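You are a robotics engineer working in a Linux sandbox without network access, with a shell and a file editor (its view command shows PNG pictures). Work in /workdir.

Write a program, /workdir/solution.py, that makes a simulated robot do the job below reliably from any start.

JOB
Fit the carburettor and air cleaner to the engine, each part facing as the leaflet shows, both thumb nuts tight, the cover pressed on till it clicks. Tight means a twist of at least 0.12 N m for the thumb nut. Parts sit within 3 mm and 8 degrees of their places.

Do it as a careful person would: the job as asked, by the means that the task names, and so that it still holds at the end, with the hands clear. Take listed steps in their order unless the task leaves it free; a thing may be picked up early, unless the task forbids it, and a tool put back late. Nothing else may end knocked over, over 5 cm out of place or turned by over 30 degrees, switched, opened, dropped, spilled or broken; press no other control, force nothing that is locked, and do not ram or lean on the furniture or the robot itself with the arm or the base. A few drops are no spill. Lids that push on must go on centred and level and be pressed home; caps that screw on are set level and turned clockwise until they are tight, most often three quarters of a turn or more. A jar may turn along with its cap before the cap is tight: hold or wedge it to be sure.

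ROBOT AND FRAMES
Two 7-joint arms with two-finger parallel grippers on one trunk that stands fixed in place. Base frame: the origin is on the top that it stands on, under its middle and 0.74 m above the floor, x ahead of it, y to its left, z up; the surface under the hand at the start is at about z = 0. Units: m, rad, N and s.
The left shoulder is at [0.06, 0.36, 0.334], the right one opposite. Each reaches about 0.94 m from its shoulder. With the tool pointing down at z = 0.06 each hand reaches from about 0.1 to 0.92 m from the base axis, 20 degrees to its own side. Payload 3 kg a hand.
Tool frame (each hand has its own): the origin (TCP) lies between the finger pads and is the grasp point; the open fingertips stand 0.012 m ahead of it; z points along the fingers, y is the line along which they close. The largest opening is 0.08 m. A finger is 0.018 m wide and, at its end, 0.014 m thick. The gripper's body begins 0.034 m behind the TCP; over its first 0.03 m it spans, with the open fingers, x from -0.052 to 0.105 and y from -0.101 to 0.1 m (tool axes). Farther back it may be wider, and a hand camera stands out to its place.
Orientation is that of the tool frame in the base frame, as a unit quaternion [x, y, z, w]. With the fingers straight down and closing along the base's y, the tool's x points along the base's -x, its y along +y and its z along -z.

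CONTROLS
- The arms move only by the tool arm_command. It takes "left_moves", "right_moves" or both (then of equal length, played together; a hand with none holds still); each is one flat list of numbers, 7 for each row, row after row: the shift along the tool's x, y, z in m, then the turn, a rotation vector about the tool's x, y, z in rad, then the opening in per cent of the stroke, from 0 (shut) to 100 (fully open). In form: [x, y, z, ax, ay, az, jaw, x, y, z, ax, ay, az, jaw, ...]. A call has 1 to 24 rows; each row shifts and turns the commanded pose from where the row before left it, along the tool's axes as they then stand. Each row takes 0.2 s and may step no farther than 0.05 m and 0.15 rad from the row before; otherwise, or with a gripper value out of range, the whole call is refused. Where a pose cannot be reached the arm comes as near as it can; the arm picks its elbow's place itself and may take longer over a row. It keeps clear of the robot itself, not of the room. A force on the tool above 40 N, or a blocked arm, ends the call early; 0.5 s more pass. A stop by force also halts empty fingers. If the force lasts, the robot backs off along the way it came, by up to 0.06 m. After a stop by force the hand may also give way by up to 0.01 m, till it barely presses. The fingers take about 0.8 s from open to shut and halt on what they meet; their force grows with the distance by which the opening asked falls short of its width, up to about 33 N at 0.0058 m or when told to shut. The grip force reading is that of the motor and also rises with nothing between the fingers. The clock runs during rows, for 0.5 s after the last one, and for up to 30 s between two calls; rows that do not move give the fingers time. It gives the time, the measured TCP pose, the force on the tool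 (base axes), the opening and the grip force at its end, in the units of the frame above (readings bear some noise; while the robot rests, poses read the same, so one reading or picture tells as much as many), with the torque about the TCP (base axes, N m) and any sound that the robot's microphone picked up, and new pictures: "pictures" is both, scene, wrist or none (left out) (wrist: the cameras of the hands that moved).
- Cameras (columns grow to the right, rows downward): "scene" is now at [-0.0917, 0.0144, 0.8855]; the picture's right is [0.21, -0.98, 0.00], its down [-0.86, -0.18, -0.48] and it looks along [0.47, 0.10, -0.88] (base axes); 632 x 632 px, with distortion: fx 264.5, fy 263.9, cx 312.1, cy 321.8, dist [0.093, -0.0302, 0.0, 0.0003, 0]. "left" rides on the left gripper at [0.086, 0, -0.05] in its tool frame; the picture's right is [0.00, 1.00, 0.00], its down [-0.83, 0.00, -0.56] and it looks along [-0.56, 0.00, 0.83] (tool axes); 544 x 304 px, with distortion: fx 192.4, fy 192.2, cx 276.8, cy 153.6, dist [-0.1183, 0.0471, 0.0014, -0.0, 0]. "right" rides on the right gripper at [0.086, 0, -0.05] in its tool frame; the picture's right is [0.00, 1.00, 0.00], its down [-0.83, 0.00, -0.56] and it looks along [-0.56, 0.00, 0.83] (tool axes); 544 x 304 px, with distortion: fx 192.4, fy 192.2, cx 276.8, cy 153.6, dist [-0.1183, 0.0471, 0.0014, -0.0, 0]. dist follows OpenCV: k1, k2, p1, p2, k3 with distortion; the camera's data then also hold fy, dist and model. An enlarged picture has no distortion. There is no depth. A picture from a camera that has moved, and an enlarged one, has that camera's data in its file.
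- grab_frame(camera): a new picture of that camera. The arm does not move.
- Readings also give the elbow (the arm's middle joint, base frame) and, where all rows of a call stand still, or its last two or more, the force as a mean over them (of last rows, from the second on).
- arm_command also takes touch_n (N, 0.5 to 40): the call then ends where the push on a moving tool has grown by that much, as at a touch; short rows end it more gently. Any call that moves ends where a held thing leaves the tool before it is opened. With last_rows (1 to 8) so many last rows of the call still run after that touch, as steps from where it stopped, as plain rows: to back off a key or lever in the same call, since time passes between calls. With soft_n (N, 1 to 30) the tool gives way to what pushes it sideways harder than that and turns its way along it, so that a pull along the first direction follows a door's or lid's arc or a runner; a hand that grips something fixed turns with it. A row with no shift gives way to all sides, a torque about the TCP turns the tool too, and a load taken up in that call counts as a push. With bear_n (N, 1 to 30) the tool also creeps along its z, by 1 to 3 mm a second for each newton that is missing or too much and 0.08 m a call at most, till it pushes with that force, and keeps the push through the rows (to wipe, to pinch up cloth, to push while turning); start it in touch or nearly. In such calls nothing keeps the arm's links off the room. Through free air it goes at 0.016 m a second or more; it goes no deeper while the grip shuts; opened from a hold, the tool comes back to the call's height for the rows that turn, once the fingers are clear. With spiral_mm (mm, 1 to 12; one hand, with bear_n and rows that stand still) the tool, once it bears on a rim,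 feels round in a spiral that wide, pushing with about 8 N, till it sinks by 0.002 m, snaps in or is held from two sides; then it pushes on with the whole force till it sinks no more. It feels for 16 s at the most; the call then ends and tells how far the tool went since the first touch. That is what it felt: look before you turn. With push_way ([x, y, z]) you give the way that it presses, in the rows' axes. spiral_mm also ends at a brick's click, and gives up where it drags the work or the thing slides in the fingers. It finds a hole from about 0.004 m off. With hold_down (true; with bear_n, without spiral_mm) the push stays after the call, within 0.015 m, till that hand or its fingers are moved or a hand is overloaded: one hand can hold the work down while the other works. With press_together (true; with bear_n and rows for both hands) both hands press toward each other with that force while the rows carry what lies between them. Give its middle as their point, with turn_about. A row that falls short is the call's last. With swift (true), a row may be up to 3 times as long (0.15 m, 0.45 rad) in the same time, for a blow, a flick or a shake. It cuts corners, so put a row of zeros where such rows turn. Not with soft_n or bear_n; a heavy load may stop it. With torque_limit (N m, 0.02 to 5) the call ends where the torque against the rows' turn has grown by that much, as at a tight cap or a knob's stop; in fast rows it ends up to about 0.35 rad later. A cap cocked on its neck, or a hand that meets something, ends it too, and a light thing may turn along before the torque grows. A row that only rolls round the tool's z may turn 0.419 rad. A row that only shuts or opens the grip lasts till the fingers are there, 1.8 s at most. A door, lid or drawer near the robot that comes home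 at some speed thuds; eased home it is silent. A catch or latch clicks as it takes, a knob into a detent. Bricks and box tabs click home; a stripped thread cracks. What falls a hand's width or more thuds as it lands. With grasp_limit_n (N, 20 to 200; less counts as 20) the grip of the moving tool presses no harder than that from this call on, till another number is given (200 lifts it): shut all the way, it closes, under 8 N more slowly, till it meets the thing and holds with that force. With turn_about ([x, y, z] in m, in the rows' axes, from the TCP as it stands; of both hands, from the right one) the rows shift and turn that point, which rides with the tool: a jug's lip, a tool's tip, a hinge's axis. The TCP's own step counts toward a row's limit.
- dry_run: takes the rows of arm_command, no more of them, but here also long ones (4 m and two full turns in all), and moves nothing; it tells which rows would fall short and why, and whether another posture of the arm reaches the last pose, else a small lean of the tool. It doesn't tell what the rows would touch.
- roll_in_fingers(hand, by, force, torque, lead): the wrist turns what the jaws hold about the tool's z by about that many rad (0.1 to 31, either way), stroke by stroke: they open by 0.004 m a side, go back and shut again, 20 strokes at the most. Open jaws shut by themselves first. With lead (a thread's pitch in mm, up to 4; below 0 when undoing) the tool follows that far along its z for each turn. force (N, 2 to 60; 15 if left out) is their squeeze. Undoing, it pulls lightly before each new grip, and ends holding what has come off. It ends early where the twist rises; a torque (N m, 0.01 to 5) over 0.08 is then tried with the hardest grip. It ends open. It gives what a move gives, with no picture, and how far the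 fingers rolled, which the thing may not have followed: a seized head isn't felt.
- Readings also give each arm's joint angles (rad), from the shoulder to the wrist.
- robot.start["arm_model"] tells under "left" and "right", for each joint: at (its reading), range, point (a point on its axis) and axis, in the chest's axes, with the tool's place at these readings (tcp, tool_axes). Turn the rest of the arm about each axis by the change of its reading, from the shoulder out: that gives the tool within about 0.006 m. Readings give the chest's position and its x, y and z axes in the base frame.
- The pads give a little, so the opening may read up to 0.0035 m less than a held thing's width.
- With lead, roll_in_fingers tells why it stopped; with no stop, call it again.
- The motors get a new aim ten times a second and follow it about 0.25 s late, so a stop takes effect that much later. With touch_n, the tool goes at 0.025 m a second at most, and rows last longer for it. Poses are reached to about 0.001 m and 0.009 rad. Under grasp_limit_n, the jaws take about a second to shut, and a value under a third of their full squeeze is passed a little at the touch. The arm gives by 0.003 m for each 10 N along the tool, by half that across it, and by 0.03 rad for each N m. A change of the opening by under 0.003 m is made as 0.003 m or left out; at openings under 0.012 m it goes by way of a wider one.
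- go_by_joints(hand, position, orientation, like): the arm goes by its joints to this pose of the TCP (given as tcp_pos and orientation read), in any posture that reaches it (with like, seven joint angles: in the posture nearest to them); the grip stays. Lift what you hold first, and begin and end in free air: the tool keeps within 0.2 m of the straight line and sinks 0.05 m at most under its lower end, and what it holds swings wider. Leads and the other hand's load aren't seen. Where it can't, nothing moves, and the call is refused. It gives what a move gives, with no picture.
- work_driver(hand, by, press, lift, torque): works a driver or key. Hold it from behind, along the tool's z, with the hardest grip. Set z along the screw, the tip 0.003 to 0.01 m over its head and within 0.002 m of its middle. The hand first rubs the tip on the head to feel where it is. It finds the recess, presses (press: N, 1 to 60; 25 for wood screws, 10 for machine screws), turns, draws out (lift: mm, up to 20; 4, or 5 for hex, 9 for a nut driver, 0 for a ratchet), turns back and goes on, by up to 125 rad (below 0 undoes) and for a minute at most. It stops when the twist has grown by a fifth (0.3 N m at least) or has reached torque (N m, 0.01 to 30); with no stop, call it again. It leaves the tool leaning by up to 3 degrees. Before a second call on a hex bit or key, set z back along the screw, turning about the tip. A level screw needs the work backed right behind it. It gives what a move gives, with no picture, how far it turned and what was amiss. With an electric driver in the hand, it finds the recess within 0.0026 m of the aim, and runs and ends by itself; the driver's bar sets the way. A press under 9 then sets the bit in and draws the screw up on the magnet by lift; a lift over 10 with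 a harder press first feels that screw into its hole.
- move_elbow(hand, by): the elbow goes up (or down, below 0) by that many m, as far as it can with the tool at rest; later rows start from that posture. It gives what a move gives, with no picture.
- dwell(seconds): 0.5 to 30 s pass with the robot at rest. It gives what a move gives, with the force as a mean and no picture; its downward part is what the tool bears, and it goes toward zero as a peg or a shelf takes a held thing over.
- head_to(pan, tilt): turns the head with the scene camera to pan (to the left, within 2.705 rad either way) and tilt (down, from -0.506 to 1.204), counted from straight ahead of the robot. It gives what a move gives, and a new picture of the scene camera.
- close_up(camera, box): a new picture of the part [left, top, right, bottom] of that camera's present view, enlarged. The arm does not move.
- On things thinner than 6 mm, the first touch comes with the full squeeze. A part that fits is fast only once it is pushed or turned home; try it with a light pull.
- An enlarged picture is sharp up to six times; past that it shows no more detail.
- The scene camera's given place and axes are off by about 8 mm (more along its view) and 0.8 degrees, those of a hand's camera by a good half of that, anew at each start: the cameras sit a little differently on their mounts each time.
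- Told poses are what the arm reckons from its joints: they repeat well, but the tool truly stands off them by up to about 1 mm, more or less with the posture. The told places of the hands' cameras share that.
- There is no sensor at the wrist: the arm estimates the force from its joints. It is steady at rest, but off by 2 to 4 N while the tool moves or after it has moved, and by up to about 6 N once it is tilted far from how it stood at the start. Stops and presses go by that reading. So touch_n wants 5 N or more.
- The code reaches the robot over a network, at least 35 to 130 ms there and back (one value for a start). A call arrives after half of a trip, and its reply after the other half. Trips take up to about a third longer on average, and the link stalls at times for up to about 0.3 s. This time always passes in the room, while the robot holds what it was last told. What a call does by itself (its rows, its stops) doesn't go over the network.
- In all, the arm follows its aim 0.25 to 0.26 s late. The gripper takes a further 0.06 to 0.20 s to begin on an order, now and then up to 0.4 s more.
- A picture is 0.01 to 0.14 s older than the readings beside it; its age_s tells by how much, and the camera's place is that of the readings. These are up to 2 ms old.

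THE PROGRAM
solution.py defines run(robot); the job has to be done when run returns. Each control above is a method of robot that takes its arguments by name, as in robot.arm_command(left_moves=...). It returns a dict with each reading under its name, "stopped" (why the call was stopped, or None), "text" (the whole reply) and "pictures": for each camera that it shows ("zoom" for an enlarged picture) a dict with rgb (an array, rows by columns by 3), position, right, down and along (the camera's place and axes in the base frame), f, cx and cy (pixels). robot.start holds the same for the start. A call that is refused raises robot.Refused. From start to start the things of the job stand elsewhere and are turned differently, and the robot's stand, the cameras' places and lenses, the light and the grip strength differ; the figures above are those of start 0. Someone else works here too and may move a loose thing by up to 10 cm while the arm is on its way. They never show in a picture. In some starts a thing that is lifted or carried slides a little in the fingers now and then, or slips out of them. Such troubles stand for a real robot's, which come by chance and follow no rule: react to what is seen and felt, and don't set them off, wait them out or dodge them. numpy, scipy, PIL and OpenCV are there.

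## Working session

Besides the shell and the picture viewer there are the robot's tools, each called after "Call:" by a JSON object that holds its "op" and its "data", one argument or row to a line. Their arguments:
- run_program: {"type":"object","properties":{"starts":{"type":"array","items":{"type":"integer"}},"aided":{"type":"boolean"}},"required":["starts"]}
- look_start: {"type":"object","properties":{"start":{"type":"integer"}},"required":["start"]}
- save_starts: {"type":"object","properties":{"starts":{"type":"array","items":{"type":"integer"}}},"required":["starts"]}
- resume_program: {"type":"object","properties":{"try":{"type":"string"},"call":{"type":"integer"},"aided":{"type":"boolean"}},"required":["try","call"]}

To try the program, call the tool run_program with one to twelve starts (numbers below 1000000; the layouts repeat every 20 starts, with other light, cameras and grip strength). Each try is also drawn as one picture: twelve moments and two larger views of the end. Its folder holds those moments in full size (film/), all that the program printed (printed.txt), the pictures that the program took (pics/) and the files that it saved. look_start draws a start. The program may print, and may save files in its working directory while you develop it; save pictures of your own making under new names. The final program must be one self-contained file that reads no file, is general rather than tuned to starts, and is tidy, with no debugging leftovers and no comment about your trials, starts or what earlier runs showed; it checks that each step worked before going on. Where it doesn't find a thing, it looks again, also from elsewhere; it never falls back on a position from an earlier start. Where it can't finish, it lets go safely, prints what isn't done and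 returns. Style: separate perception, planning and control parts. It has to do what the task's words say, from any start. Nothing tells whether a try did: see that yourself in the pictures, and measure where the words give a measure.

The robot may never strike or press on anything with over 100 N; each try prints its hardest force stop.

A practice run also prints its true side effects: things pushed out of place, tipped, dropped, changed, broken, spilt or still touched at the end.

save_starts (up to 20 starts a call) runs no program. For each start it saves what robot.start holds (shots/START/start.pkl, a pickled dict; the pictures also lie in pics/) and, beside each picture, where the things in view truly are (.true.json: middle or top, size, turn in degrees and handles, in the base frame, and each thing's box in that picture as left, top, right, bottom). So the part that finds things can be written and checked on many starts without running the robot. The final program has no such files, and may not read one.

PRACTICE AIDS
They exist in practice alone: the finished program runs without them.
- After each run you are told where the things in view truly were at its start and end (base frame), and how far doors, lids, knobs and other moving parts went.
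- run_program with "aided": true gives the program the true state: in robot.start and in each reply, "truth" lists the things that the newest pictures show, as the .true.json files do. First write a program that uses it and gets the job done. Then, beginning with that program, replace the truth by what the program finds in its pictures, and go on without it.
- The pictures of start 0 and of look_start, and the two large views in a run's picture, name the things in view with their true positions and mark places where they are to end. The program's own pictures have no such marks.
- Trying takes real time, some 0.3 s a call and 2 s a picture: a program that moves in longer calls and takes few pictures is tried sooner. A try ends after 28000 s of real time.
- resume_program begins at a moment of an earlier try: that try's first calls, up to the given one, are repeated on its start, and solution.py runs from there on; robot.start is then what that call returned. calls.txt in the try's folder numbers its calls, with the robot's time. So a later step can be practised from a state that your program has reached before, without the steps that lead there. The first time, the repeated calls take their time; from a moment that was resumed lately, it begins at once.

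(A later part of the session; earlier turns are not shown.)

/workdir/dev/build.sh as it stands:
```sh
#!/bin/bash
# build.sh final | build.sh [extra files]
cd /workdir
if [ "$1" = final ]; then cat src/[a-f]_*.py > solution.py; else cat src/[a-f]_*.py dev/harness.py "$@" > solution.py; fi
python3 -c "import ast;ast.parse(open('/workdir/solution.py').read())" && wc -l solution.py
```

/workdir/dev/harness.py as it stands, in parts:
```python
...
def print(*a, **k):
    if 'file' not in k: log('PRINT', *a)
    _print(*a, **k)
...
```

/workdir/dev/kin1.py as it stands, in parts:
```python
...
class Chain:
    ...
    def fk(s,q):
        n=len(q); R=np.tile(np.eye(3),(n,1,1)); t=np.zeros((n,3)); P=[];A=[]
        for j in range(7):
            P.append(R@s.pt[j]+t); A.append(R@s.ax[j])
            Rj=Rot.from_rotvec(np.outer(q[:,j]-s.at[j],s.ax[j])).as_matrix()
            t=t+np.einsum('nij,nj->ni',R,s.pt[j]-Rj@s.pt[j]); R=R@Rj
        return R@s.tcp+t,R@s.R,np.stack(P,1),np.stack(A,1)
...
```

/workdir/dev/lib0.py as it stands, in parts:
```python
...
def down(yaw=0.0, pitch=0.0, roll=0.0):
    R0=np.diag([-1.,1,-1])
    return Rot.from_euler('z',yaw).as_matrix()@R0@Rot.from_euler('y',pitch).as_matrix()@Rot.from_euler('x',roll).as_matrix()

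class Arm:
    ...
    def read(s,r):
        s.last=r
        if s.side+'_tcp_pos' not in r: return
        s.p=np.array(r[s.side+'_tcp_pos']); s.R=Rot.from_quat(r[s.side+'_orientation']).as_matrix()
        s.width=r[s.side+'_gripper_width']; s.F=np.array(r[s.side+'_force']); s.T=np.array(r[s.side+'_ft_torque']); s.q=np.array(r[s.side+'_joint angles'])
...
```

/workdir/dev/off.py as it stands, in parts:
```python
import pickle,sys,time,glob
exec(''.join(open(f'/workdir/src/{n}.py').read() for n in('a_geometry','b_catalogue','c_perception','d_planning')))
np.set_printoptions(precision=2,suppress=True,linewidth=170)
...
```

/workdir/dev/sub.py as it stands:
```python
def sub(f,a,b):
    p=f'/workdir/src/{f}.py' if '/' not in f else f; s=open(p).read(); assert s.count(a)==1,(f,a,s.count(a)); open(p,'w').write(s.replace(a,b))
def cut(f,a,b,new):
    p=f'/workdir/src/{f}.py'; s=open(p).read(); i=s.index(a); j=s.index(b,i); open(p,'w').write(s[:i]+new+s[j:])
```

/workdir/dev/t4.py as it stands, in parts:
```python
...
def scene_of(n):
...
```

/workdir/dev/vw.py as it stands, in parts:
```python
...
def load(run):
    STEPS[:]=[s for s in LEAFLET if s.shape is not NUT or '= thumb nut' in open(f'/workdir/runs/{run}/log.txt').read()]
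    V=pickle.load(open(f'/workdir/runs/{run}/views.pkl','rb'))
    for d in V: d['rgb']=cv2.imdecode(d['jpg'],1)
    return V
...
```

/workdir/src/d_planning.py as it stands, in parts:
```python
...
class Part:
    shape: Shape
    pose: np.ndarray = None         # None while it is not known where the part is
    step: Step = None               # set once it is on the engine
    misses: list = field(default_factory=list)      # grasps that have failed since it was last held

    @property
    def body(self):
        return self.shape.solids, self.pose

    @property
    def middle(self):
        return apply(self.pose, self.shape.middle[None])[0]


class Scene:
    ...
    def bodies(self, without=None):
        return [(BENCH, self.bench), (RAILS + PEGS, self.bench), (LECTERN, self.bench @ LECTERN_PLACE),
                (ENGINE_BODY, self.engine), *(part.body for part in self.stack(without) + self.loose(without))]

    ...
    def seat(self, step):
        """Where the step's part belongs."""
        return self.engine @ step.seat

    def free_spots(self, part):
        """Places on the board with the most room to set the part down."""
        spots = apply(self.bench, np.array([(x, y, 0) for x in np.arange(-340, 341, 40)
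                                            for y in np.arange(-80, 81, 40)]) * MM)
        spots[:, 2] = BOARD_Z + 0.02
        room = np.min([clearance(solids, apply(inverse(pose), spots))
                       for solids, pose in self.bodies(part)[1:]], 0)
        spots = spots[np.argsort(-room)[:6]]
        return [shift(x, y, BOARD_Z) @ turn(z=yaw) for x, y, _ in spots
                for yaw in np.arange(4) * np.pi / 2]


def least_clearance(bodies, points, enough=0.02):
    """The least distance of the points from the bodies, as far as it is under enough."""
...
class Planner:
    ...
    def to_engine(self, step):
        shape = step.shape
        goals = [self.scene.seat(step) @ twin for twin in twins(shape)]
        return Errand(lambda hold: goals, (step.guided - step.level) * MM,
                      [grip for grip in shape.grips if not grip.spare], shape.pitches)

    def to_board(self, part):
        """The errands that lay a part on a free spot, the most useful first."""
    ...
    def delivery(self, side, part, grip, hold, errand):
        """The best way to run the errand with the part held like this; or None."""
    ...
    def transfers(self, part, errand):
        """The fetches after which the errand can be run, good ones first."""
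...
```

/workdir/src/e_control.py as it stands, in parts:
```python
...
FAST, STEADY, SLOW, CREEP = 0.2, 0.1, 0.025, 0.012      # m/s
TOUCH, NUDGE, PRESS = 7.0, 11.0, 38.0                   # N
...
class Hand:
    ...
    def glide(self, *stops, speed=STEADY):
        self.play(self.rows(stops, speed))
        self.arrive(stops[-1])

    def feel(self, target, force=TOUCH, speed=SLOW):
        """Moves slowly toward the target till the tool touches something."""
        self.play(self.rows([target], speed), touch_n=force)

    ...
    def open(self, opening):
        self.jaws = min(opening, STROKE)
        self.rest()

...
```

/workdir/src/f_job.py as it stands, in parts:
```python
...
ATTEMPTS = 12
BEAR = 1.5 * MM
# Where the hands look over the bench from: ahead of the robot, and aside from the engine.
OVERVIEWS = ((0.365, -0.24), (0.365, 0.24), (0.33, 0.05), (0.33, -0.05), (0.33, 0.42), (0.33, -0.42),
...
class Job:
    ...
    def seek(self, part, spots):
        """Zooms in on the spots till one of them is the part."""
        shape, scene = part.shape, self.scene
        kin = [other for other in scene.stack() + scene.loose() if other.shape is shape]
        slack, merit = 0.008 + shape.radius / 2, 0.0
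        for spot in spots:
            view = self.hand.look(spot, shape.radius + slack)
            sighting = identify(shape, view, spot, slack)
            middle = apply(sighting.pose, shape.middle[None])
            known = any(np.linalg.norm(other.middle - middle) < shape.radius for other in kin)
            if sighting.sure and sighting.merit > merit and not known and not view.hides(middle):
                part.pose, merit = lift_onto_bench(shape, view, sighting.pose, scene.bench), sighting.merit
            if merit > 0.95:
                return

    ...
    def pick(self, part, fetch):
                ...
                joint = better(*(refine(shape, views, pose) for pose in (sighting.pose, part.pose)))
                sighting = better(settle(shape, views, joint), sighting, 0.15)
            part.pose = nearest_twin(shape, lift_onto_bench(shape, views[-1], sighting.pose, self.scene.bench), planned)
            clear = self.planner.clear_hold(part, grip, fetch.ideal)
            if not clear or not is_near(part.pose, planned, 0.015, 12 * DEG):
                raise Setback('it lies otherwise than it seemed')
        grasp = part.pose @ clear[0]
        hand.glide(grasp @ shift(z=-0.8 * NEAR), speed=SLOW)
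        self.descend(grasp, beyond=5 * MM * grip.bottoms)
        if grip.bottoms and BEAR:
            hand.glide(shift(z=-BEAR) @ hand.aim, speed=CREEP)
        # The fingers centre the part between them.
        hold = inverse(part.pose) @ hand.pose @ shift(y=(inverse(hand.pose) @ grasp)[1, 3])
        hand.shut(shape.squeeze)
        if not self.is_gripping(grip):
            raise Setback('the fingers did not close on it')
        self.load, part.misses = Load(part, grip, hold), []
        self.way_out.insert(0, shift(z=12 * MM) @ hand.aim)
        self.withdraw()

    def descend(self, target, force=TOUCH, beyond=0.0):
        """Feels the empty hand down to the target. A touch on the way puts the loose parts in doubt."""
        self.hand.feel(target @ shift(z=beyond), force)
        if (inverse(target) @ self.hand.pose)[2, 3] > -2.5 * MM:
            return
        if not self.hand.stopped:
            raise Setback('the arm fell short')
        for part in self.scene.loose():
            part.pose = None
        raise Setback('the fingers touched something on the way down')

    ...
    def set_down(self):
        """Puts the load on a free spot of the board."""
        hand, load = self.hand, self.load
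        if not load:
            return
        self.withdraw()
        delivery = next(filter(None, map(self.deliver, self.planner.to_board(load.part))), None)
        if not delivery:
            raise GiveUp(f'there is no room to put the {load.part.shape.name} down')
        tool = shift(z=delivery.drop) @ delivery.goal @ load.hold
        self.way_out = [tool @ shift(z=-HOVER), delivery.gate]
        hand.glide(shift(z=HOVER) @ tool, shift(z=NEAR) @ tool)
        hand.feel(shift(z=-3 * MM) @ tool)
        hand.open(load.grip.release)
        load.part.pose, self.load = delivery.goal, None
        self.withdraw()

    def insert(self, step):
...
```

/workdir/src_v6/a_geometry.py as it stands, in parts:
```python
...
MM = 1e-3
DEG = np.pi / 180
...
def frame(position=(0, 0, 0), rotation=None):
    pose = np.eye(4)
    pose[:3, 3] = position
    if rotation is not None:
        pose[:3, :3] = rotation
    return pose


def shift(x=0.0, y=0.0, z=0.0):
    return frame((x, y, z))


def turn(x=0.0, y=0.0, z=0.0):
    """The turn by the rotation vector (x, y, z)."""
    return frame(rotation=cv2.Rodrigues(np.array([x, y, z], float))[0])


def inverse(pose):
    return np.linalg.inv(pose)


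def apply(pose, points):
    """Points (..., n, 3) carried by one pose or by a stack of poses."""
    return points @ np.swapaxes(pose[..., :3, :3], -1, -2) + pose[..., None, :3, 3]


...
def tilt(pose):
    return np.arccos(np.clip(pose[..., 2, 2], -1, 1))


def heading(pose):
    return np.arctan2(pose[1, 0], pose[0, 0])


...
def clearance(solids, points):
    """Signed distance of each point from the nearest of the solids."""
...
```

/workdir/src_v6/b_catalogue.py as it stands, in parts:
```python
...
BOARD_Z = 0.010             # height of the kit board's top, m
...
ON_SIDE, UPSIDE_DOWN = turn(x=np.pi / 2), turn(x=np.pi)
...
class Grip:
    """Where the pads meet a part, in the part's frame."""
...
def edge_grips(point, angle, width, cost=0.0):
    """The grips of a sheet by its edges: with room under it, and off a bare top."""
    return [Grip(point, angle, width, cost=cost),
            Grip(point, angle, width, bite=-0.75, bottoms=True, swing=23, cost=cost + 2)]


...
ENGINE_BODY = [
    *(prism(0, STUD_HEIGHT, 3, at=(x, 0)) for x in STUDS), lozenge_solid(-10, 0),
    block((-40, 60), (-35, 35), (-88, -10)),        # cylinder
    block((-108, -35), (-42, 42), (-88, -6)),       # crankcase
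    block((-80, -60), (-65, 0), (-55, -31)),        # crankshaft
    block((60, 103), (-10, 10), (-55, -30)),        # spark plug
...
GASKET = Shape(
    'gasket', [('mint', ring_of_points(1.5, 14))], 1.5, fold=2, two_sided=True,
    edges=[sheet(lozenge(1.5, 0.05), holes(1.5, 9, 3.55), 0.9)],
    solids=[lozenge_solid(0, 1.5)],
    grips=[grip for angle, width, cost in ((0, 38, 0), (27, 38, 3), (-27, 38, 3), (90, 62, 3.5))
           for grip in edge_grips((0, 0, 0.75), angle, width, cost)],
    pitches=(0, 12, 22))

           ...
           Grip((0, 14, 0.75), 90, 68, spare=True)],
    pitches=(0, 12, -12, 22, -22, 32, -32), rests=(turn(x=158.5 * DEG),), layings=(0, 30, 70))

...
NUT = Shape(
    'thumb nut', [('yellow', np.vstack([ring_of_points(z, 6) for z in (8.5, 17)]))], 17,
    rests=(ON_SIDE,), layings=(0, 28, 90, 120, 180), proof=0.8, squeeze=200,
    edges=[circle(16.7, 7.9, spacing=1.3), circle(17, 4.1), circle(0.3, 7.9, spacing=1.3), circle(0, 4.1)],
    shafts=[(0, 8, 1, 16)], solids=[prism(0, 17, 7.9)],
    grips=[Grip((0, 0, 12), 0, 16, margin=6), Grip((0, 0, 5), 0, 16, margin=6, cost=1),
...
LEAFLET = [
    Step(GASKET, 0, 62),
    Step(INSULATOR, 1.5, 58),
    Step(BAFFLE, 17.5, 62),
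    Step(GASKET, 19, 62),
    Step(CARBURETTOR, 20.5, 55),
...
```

```bash
cd /workdir && python3 - <<'E'
exec(open('dev/sub.py').read())
sub('f_job','''BEAR = 1.5 * MM
''','')
sub('f_job','''        self.descend(grasp, beyond=5 * MM * grip.bottoms)
        if grip.bottoms and BEAR:
            hand.glide(shift(z=-BEAR) @ hand.aim, speed=CREEP)
''','''        if grip.bottoms:
            self.descend(grasp, speed=CREEP, beyond=5 * MM)
            hand.glide(shift(z=-2 * MM) @ hand.aim, speed=CREEP)
        else:
            self.descend(grasp)
''')
sub('f_job','''    def descend(self, target, force=TOUCH, beyond=0.0):''','''    def descend(self, target, force=TOUCH, speed=SLOW, beyond=0.0):''')
sub('f_job','''        self.hand.feel(target @ shift(z=beyond), force)
''','''        self.hand.feel(target @ shift(z=beyond), force, speed)
''')
sub('f_job','''np.linalg.norm(other.middle - middle) < shape.radius for''','''np.linalg.norm(other.middle - middle) < 0.014 for''')
sub('b_catalogue','''    grips=[grip for angle, width, cost in ((0, 38, 0), (27, 38, 3), (-27, 38, 3), (90, 62, 3.5))
           for grip in edge_grips((0, 0, 0.75), angle, width, cost)],
''','''    grips=[*(grip for angle, width, cost in ((0, 38, 0), (27, 38, 3), (-27, 38, 3), (90, 62, 3.5))
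             for grip in edge_grips((0, 0, 0.75), angle, width, cost)),
           # Taken aslant off a bare top, it turns till its sides lie along the pads.
           *(Grip((0, 0, 0.75), angle, 38, bite=-0.75, margin=abs(angle) / 3.8, bottoms=True, swing=15,
                  spare=True, cost=5) for angle in (45, -45, 62, -62))],
''')
sub('b_catalogue','''layings=(0, 30, 70))''','''layings=(0, 30, 70, 158.5))''')
E
cat > dev/t28.py <<'E'
# MC: a sheet lies near the engine; follow the chain of relays until it can go to the engine
import sys
sys.argv, args = sys.argv[:1], sys.argv[1:]
__name__='x'
exec(open('/workdir/dev/t4.py').read())
rng=np.random.default_rng(int(args[0]))
KS=[int(a) for a in args[2].split(',')]
for it in range(int(args[1])):
    n=int(rng.integers(19)); k=int(rng.choice(KS))
    sc=scene_of(n); pl=Planner(pickle.load(open(f'shots/{n}/start.pkl','rb')),sc)
    for step,part in list(zip(LEAFLET,sc.parts))[:k]: part.pose=sc.seat(step); part.step=step
    part,step=sc.parts[k],LEAFLET[k]; sh=part.shape
    def lay(R,x,y): return shift(x,y,.0105-apply(R,sh.hull)[:,2].min())@R
    for _ in range(1000):
        R=turn(z=rng.uniform(0,6.28))@(sh.rests[0] if sh.rests and rng.random()<.7 else np.eye(4))
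        p=lay(R,.375+rng.uniform(-.14,.14),sc.engine[1,3]+rng.uniform(-.2,.2))
        near=least_clearance([(ENGINE_BODY,sc.engine)],apply(p,sh.hull),.09)
        if least_clearance(sc.bodies(part)[1:],apply(p,sh.hull))>0.0005 and near<0.06: break
    else: continue
    part.pose=p; t0=time.time(); res=''
    for hop in range(5):
        for kind,errand in enumerate([pl.to_engine(step)]+pl.to_board(part)):
            f=next(pl.transfers(part,errand),None)
            if f: break
        if not f: res+=' NONE%d'%hop; break
        res+=' k%d/a%d/p%d'%(kind,f.grip.angle,180-tilt(part.pose@f.hold)/DEG)
        if kind==0: break
        g=pl.delivery(f.side,part,f.grip,f.hold,errand).goal; t=tilt(g)/DEG
        res+='(%d,%d)'%(g[0,3]*1000,(g[1,3]-sc.engine[1,3])*1000)
        if sh is NUT: R=np.eye(4) if t<35 else frame(rotation=g[:3,:3]) if abs(t-90)<5 or t>170 else turn(z=np.arctan2(g[1,2],g[0,2])+np.pi/2)@ON_SIDE
        else: R=turn(z=heading(g))@(sh.rests[0] if t>100 and sh.rests else np.eye(4))
        if sh is GASKET and f.grip.spare: R=turn(z=np.sign(f.grip.angle)*(abs(f.grip.angle)-27)*DEG)@R
        part.pose=lay(R,*g[:2,3])
    else: res+=' LOOP'
    print('%-14s L%-2d at %4.0f %4.0f gap %2.0f yaw %4.0f tilt %3.0f %4.1fs'%(sh.name,n,p[0,3]*1000,(p[1,3]-sc.engine[1,3])*1000,near*1000,heading(p)/DEG,tilt(p)/DEG,time.time()-t0),res,flush=True)
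E
(python3 dev/t28.py 1 150 0,3 > /tmp/m1.txt 2>&1 & python3 dev/t28.py 2 80 2 > /tmp/m2.txt 2>&1; wait); for f in /tmp/m1.txt /tmp/m2.txt; do wc -l $f; grep -c NONE0 $f; grep -c "NONE[1-9]" $f; grep -c LOOP $f; grep "NONE\|LOOP\|Error" $f | head -24; done
```

```text
150 /tmp/m1.txt
4
0
0
gasket         L6  at  372 -115 gap  6 yaw   28 tilt   0  0.4s  NONE0
gasket         L8  at  466   32 gap  7 yaw  107 tilt   0  0.4s  NONE0
gasket         L6  at  485   23 gap 26 yaw   76 tilt   0  0.6s  NONE0
gasket         L3  at  289  -29 gap  2 yaw  -69 tilt   0  0.4s  NONE0
80 /tmp/m2.txt
12
0
6
baffle plate   L10 at  482   24 gap  7 yaw  -12 tilt 158  0.3s  NONE0
baffle plate   L18 at  248   49 gap 21 yaw   32 tilt 158  0.9s  NONE0
baffle plate   L15 at  287  113 gap  2 yaw -137 tilt 158 18.7s  k4/a90/p16(295,260) k4/a90/p21(335,-300) k4/a90/p16(334,260) k4/a90/p14(335,-300) k4/a90/p16(334,260) LOOP
baffle plate   L6  at  496   49 gap 12 yaw  -42 tilt 158  0.3s  NONE0
baffle plate   L1  at  486  111 gap  7 yaw   58 tilt 158 15.2s  k4/a90/p0(375,-300) k4/a90/p6(454,180) k4/a90/p0(375,-300) k4/a90/p13(295,260) k3/a90/p46(415,-340) LOOP
baffle plate   L16 at  463  156 gap 28 yaw  -22 tilt 158 19.4s  k4/a90/p0(375,-300) k4/a90/p6(454,180) k4/a90/p0(375,-300) k4/a90/p6(454,180) k4/a90/p0(375,-300) LOOP
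baffle plate   L5  at  503  108 gap 27 yaw  -13 tilt 158  0.3s  NONE0
baffle plate   L12 at  490  -13 gap 14 yaw  110 tilt 158 16.6s  k4/a90/p8(454,140) k4/a90/p1(454,180) k4/a90/p0(454,260) k4/a90/p1(454,180) k4/a90/p0(454,260) LOOP
baffle plate   L15 at  272  -17 gap  1 yaw -114 tilt   0  0.3s  NONE0
baffle plate   L15 at  492  116 gap 20 yaw  -49 tilt 158 19.6s  k4/a90/p0(375,-300) k4/a90/p6(454,180) k4/a90/p0(375,-300) k4/a90/p6(454,180) k4/a90/p0(375,-300) LOOP
baffle plate   L11 at  265   59 gap 11 yaw   11 tilt 158  0.3s  NONE0
baffle plate   L7  at  272    7 gap  1 yaw -114 tilt   0  0.4s  NONE0
baffle plate   L3  at  277  -85 gap  4 yaw  -80 tilt 158  0.5s  NONE0
baffle plate   L0  at  495   -5 gap 13 yaw  149 tilt 158  0.3s  NONE0
baffle plate   L16 at  242   55 gap 26 yaw   65 tilt 158 18.0s  k4/a90/p0(375,-300) k4/a90/p6(454,180) k4/a90/p0(375,-300) k4/a90/p6(454,180) k4/a90/p0(375,-300) LOOP
baffle plate   L3  at  490   29 gap  9 yaw  149 tilt 158  0.3s  NONE0
baffle plate   L16 at  449  146 gap 12 yaw -128 tilt 158  0.3s  NONE0
baffle plate   L9  at  272   19 gap  2 yaw   -4 tilt 158  0.3s  NONE0
```

```bash
cd /workdir && cat > dev/t29.py <<'E'
import sys
sys.argv, args = sys.argv[:1], sys.argv[1:]
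__name__='x'
exec(open('/workdir/dev/t4.py').read())
n=int(args[0]); k=2
sc=scene_of(n); pl=Planner(pickle.load(open(f'shots/{n}/start.pkl','rb')),sc)
for step,part in list(zip(LEAFLET,sc.parts))[:k]: part.pose=sc.seat(step); part.step=step
part,step=sc.parts[k],LEAFLET[k]; sh=part.shape
def lay(R,x,y): return shift(x,y,.0105-apply(R,sh.hull)[:,2].min())@R
for spot in sc.free_spots(part)[::4]:
    res=''
    for yaw in range(0,360,30):
        part.pose=lay(turn(z=yaw*DEG)@sh.rests[0],*spot[:2,3])
        f=next(pl.transfers(part,pl.to_board(part)[2]),None)
        res+=' %s%-2d'%(f.side[0],180-tilt(part.pose@f.hold)/DEG) if f else ' .  '
    print('%4.0f %4.0f'%(spot[0,3]*1000,(spot[1,3]-sc.engine[1,3])*1000),res,flush=True)
E
(python3 dev/t29.py 16 > /tmp/m1.txt 2>&1 & python3 dev/t29.py 10 > /tmp/m2.txt 2>&1; wait); cat /tmp/m1.txt /tmp/m2.txt
```

```text
 295  260  l31 r38 l31 l31 l46 l31 l46 .   .   .   .   r31
 455  180  .   .   .   .   .   l31 l46 l31 .   .   .   .  
 335  260  r38 .   l31 l31 .   l31 l31 .   .   .   .   r31
 455  220  l31 r31 .   .   .   l31 .   .   r31 r31 r31 .  
 415 -340  .   .   r31 .   .   r38 r38 .   .   .   .   .  
 375 -300  .   .   r46 r31 r31 r31 .   l31 .   .   .   .  
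 335 -340  r31 r31 .   .   r31 r31 r38 r38 l31 .   .   r38
 295  260  r31 l38 l38 l38 l31 l31 l31 l46 .   .   .   .  
 335 -300  r31 r31 l38 r31 r31 r31 .   l31 l31 .   .   r38
 415  340  .   .   l31 l31 l31 l31 l31 l31 l31 l38 l31 l31
 335  260  l38 l38 .   .   l31 l31 l31 l38 .   .   .   .  
 375  300  .   l31 .   l31 .   l31 l31 l31 .   .   l31 r31
```

```bash
cd /workdir && python3 - <<'E'
exec(open('dev/sub.py').read())
sub('d_planning','''np.arange(-80, 81, 40)]) * MM)''','''np.arange(-80, 41, 40)]) * MM)''')
sub('d_planning','''        return [shift(x, y, BOARD_Z) @ turn(z=yaw) for x, y, _ in spots
                for yaw in np.arange(4) * np.pi / 2]
''','''        return [shift(x, y, BOARD_Z) @ turn(z=yaw * DEG) for x, y, _ in spots
                for yaw in np.arange(0, 360, 90) + 35 * part.layings]
''')
sub('d_planning','''        """Places on the board with the most room to set the part down."""''','''        """Places on the board with the most room to set the part down, turned anew for each laying."""''')
sub('d_planning','''    misses: list = field''','''    layings: int = 0                # how often it has been laid out afresh
    misses: list = field''')
sub('f_job','''        load.part.pose, self.load = delivery.goal, None
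''','''        load.part.pose, self.load = delivery.goal, None
        load.part.layings += 1
''')
sub('/workdir/dev/t28.py','''        part.pose=lay(R,*g[:2,3])
''','''        part.pose=lay(R,*g[:2,3]); part.layings+=1
''')
sub('/workdir/dev/t28.py','range(5)','range(7)')
E
cat > /tmp/room.py <<'E'
__name__='x'
exec(open('/workdir/dev/t4.py').read())
for n in range(20):
    sc=scene_of(n); out=[]
    for k in (0,1,2,4,5):
        part=sc.parts[k]
        if part.pose is None: continue
        sp=np.array([s[:3,3]+(0,0,.02) for s in sc.free_spots(part)[::4]])
        room=np.min([clearance(so,apply(inverse(po),sp)) for so,po in sc.bodies(part)[1:]],0)
        out.append('%s %d-%d'%(part.shape.name[:4],room.max()*1000,room.min()*1000))
        for j in range(k+1): sc.parts[j].pose=sc.seat(LEAFLET[j]); sc.parts[j].step=LEAFLET[j]
    print(n,*out)
E
python3 /tmp/room.py; (python3 dev/t28.py 3 60 6 > /tmp/m1.txt 2>&1 & python3 dev/t28.py 2 80 2 > /tmp/m2.txt 2>&1; wait); for f in /tmp/m1.txt /tmp/m2.txt; do wc -l $f; grep -c NONE0 $f; grep -c "NONE[1-9]" $f; grep -c LOOP $f; grep "NONE[1-9]\|LOOP\|Error" $f | head -24; done
```

```text
0 gask 66-56 insu 69-56 baff 69-56 carb 102-66 filt 102-73
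1 gask 69-45 insu 69-45 baff 69-49 carb 69-49 filt 90-64
2 gask 69-48 insu 69-48 baff 69-49 carb 102-63 filt 114-83
3 gask 69-38 insu 69-38 baff 69-49 carb 102-63 filt 102-73
4 gask 53-38 insu 53-38 baff 53-38 carb 83-51 filt 83-58
5 gask 63-48 insu 63-48 baff 63-49 carb 102-63 filt 102-73
6 gask 69-47 insu 69-47 baff 69-51 carb 90-63 filt 90-70
7 gask 69-38 insu 69-38 baff 69-38 carb 90-42 filt 90-68
8 gask 69-54 insu 69-54 baff 69-54 carb 69-54 filt 91-70
9 gask 79-63 insu 79-63 baff 79-63 carb 102-69 filt 102-79
10 gask 78-59 insu 78-59 baff 78-63 carb 102-69 filt 102-73
11 gask 55-33 insu 55-33 baff 55-34 carb 95-51 filt 95-73
12 gask 69-34 insu 69-34 baff 69-38 carb 69-41 filt 76-57
13 gask 71-56 insu 71-56 baff 71-56 carb 102-69 filt 102-78
14 gask 69-59 insu 69-59 baff 69-60 carb 102-66 filt 102-73
15 gask 66-52 insu 69-56 baff 69-56 carb 69-58 filt 76-62
16 gask 69-43 insu 69-43 baff 69-49 carb 102-63 filt 102-70
17 gask 78-48 insu 78-48 baff 78-50 carb 102-69 filt 102-73
18 gask 83-63 insu 83-63 baff 83-66 carb 102-69 filt 102-79
19 gask 63-46 insu 69-54 baff 69-54 carb 102-63 filt 102-76
60 /tmp/m1.txt
7
0
1
thumb nut      L1  at  280   94 gap 20 yaw  156 tilt  90 39.4s  k3/a0/p15(415,260) k3/a0/p0(415,-219) k3/a0/p0(415,260) k3/a0/p0(415,-219) k3/a0/p0(415,260) k3/a0/p0(415,-219) k3/a0/p0(415,260) LOOP
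80 /tmp/m2.txt
12
0
1
baffle plate   L14 at  481   53 gap  1 yaw   54 tilt 158 24.8s  k4/a90/p8(335,-300) k4/a90/p13(334,260) k4/a90/p16(335,-300) k4/a90/p13(295,260) k4/a90/p23(375,-300) k4/a90/p6(295,260) k3/a90/p31(334,260) LOOP
```

```bash
cd /workdir && python3 - <<'E'
exec(open('dev/sub.py').read())
sub('d_planning','''        spots = spots[np.argsort(-room)[:6]]
''','''        spots = [spots[k] for k in np.argsort(-room)[:6] if room[k] >= min(part.shape.radius + 5 * MM, room.max())]
''')
E
(python3 dev/t4.py 0 1 2 3 4 5 6 7 8 9 > /tmp/t4a.txt 2>&1 &  python3 dev/t4.py 10 11 12 13 14 15 16 17 18 19 > /tmp/t4b.txt 2>&1; wait); grep -h -i "none\|error" /tmp/t4a.txt /tmp/t4b.txt | head; grep -h "kind [1-9]" /tmp/t4a.txt /tmp/t4b.txt | cut -c1-150; dev/build.sh
```

```text
  insulator block   1.2s kind 1 left  ang  27 relpitch  60 tilt 40 cost 4.14+0.13 drop  7 back  86 [-1.8  0.6  2.2  2.5 -0.8  1.8  0.2] [415. 490.  10
  thumb nut         1.8s kind 3 right ang   0 relpitch  97 tilt  7 cost 2.01+0.02 drop  0 back  27 [ 1.2  0.1 -0.   2.   0.1  1.1  1.1] [415.   -30.  
  insulator block   1.4s kind 1 left  ang  27 relpitch  45 tilt 31 cost 2.84+0.16 drop  1 back  66 [-2.2  0.6  2.2  2.4 -0.6  1.7  0.1] [295. 310.  10
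  insulator block   0.9s kind 1 left  ang  90 relpitch  60 tilt 39 cost 3.18+0.16 drop  8 back  70 [-0.2 -0.2 -0.2  2.4  0.1  1.6 -0.1] [295. 310.  10
  insulator block   1.4s kind 1 left  ang   0 relpitch  45 tilt 35 cost 2.34+0.05 drop  1 back  69 [ 1.  -0.3 -0.6  2.4  0.   1.6  0.4] [415. 270.  10
  insulator block   1.2s kind 1 left  ang  90 relpitch  52 tilt 27 cost 2.92+0.08 drop  1 back  60 [-0.4 -0.5  0.9  2.5  0.3  1.5 -0. ] [295. 210.  10
  insulator block   1.3s kind 1 left  ang -27 relpitch  52 tilt 38 cost 2.73+0.07 drop  1 back  76 [-0.2 -0.2 -0.1  2.4  0.1  1.6 -0. ] [295. 310.  10
  insulator block   1.2s kind 1 left  ang  27 relpitch  52 tilt 38 cost 2.58+0.13 drop  2 back  76 [ 0.4 -0.2 -0.   2.3 -0.   1.7  0.1] [295. 310.  10
  insulator block   1.0s kind 1 left  ang  90 relpitch  60 tilt 40 cost 3.08+0.15 drop  8 back  70 [-0.2 -0.2 -0.1  2.3  0.   1.7 -0.1] [335. 310.  10
1945 solution.py
```

```bash
cd /workdir && ls && wc -l src/*.py solution.py
```

```text
dev
mont.py
pics
runs
shots
solution.py
src
src_v1
src_v2
src_v3
src_v4
src_v5
src_v6
start0
   164 src/a_geometry.py
   289 src/b_catalogue.py
   374 src/c_perception.py
   387 src/d_planning.py
   144 src/e_control.py
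   492 src/f_job.py
  1945 solution.py
  3795 total
```

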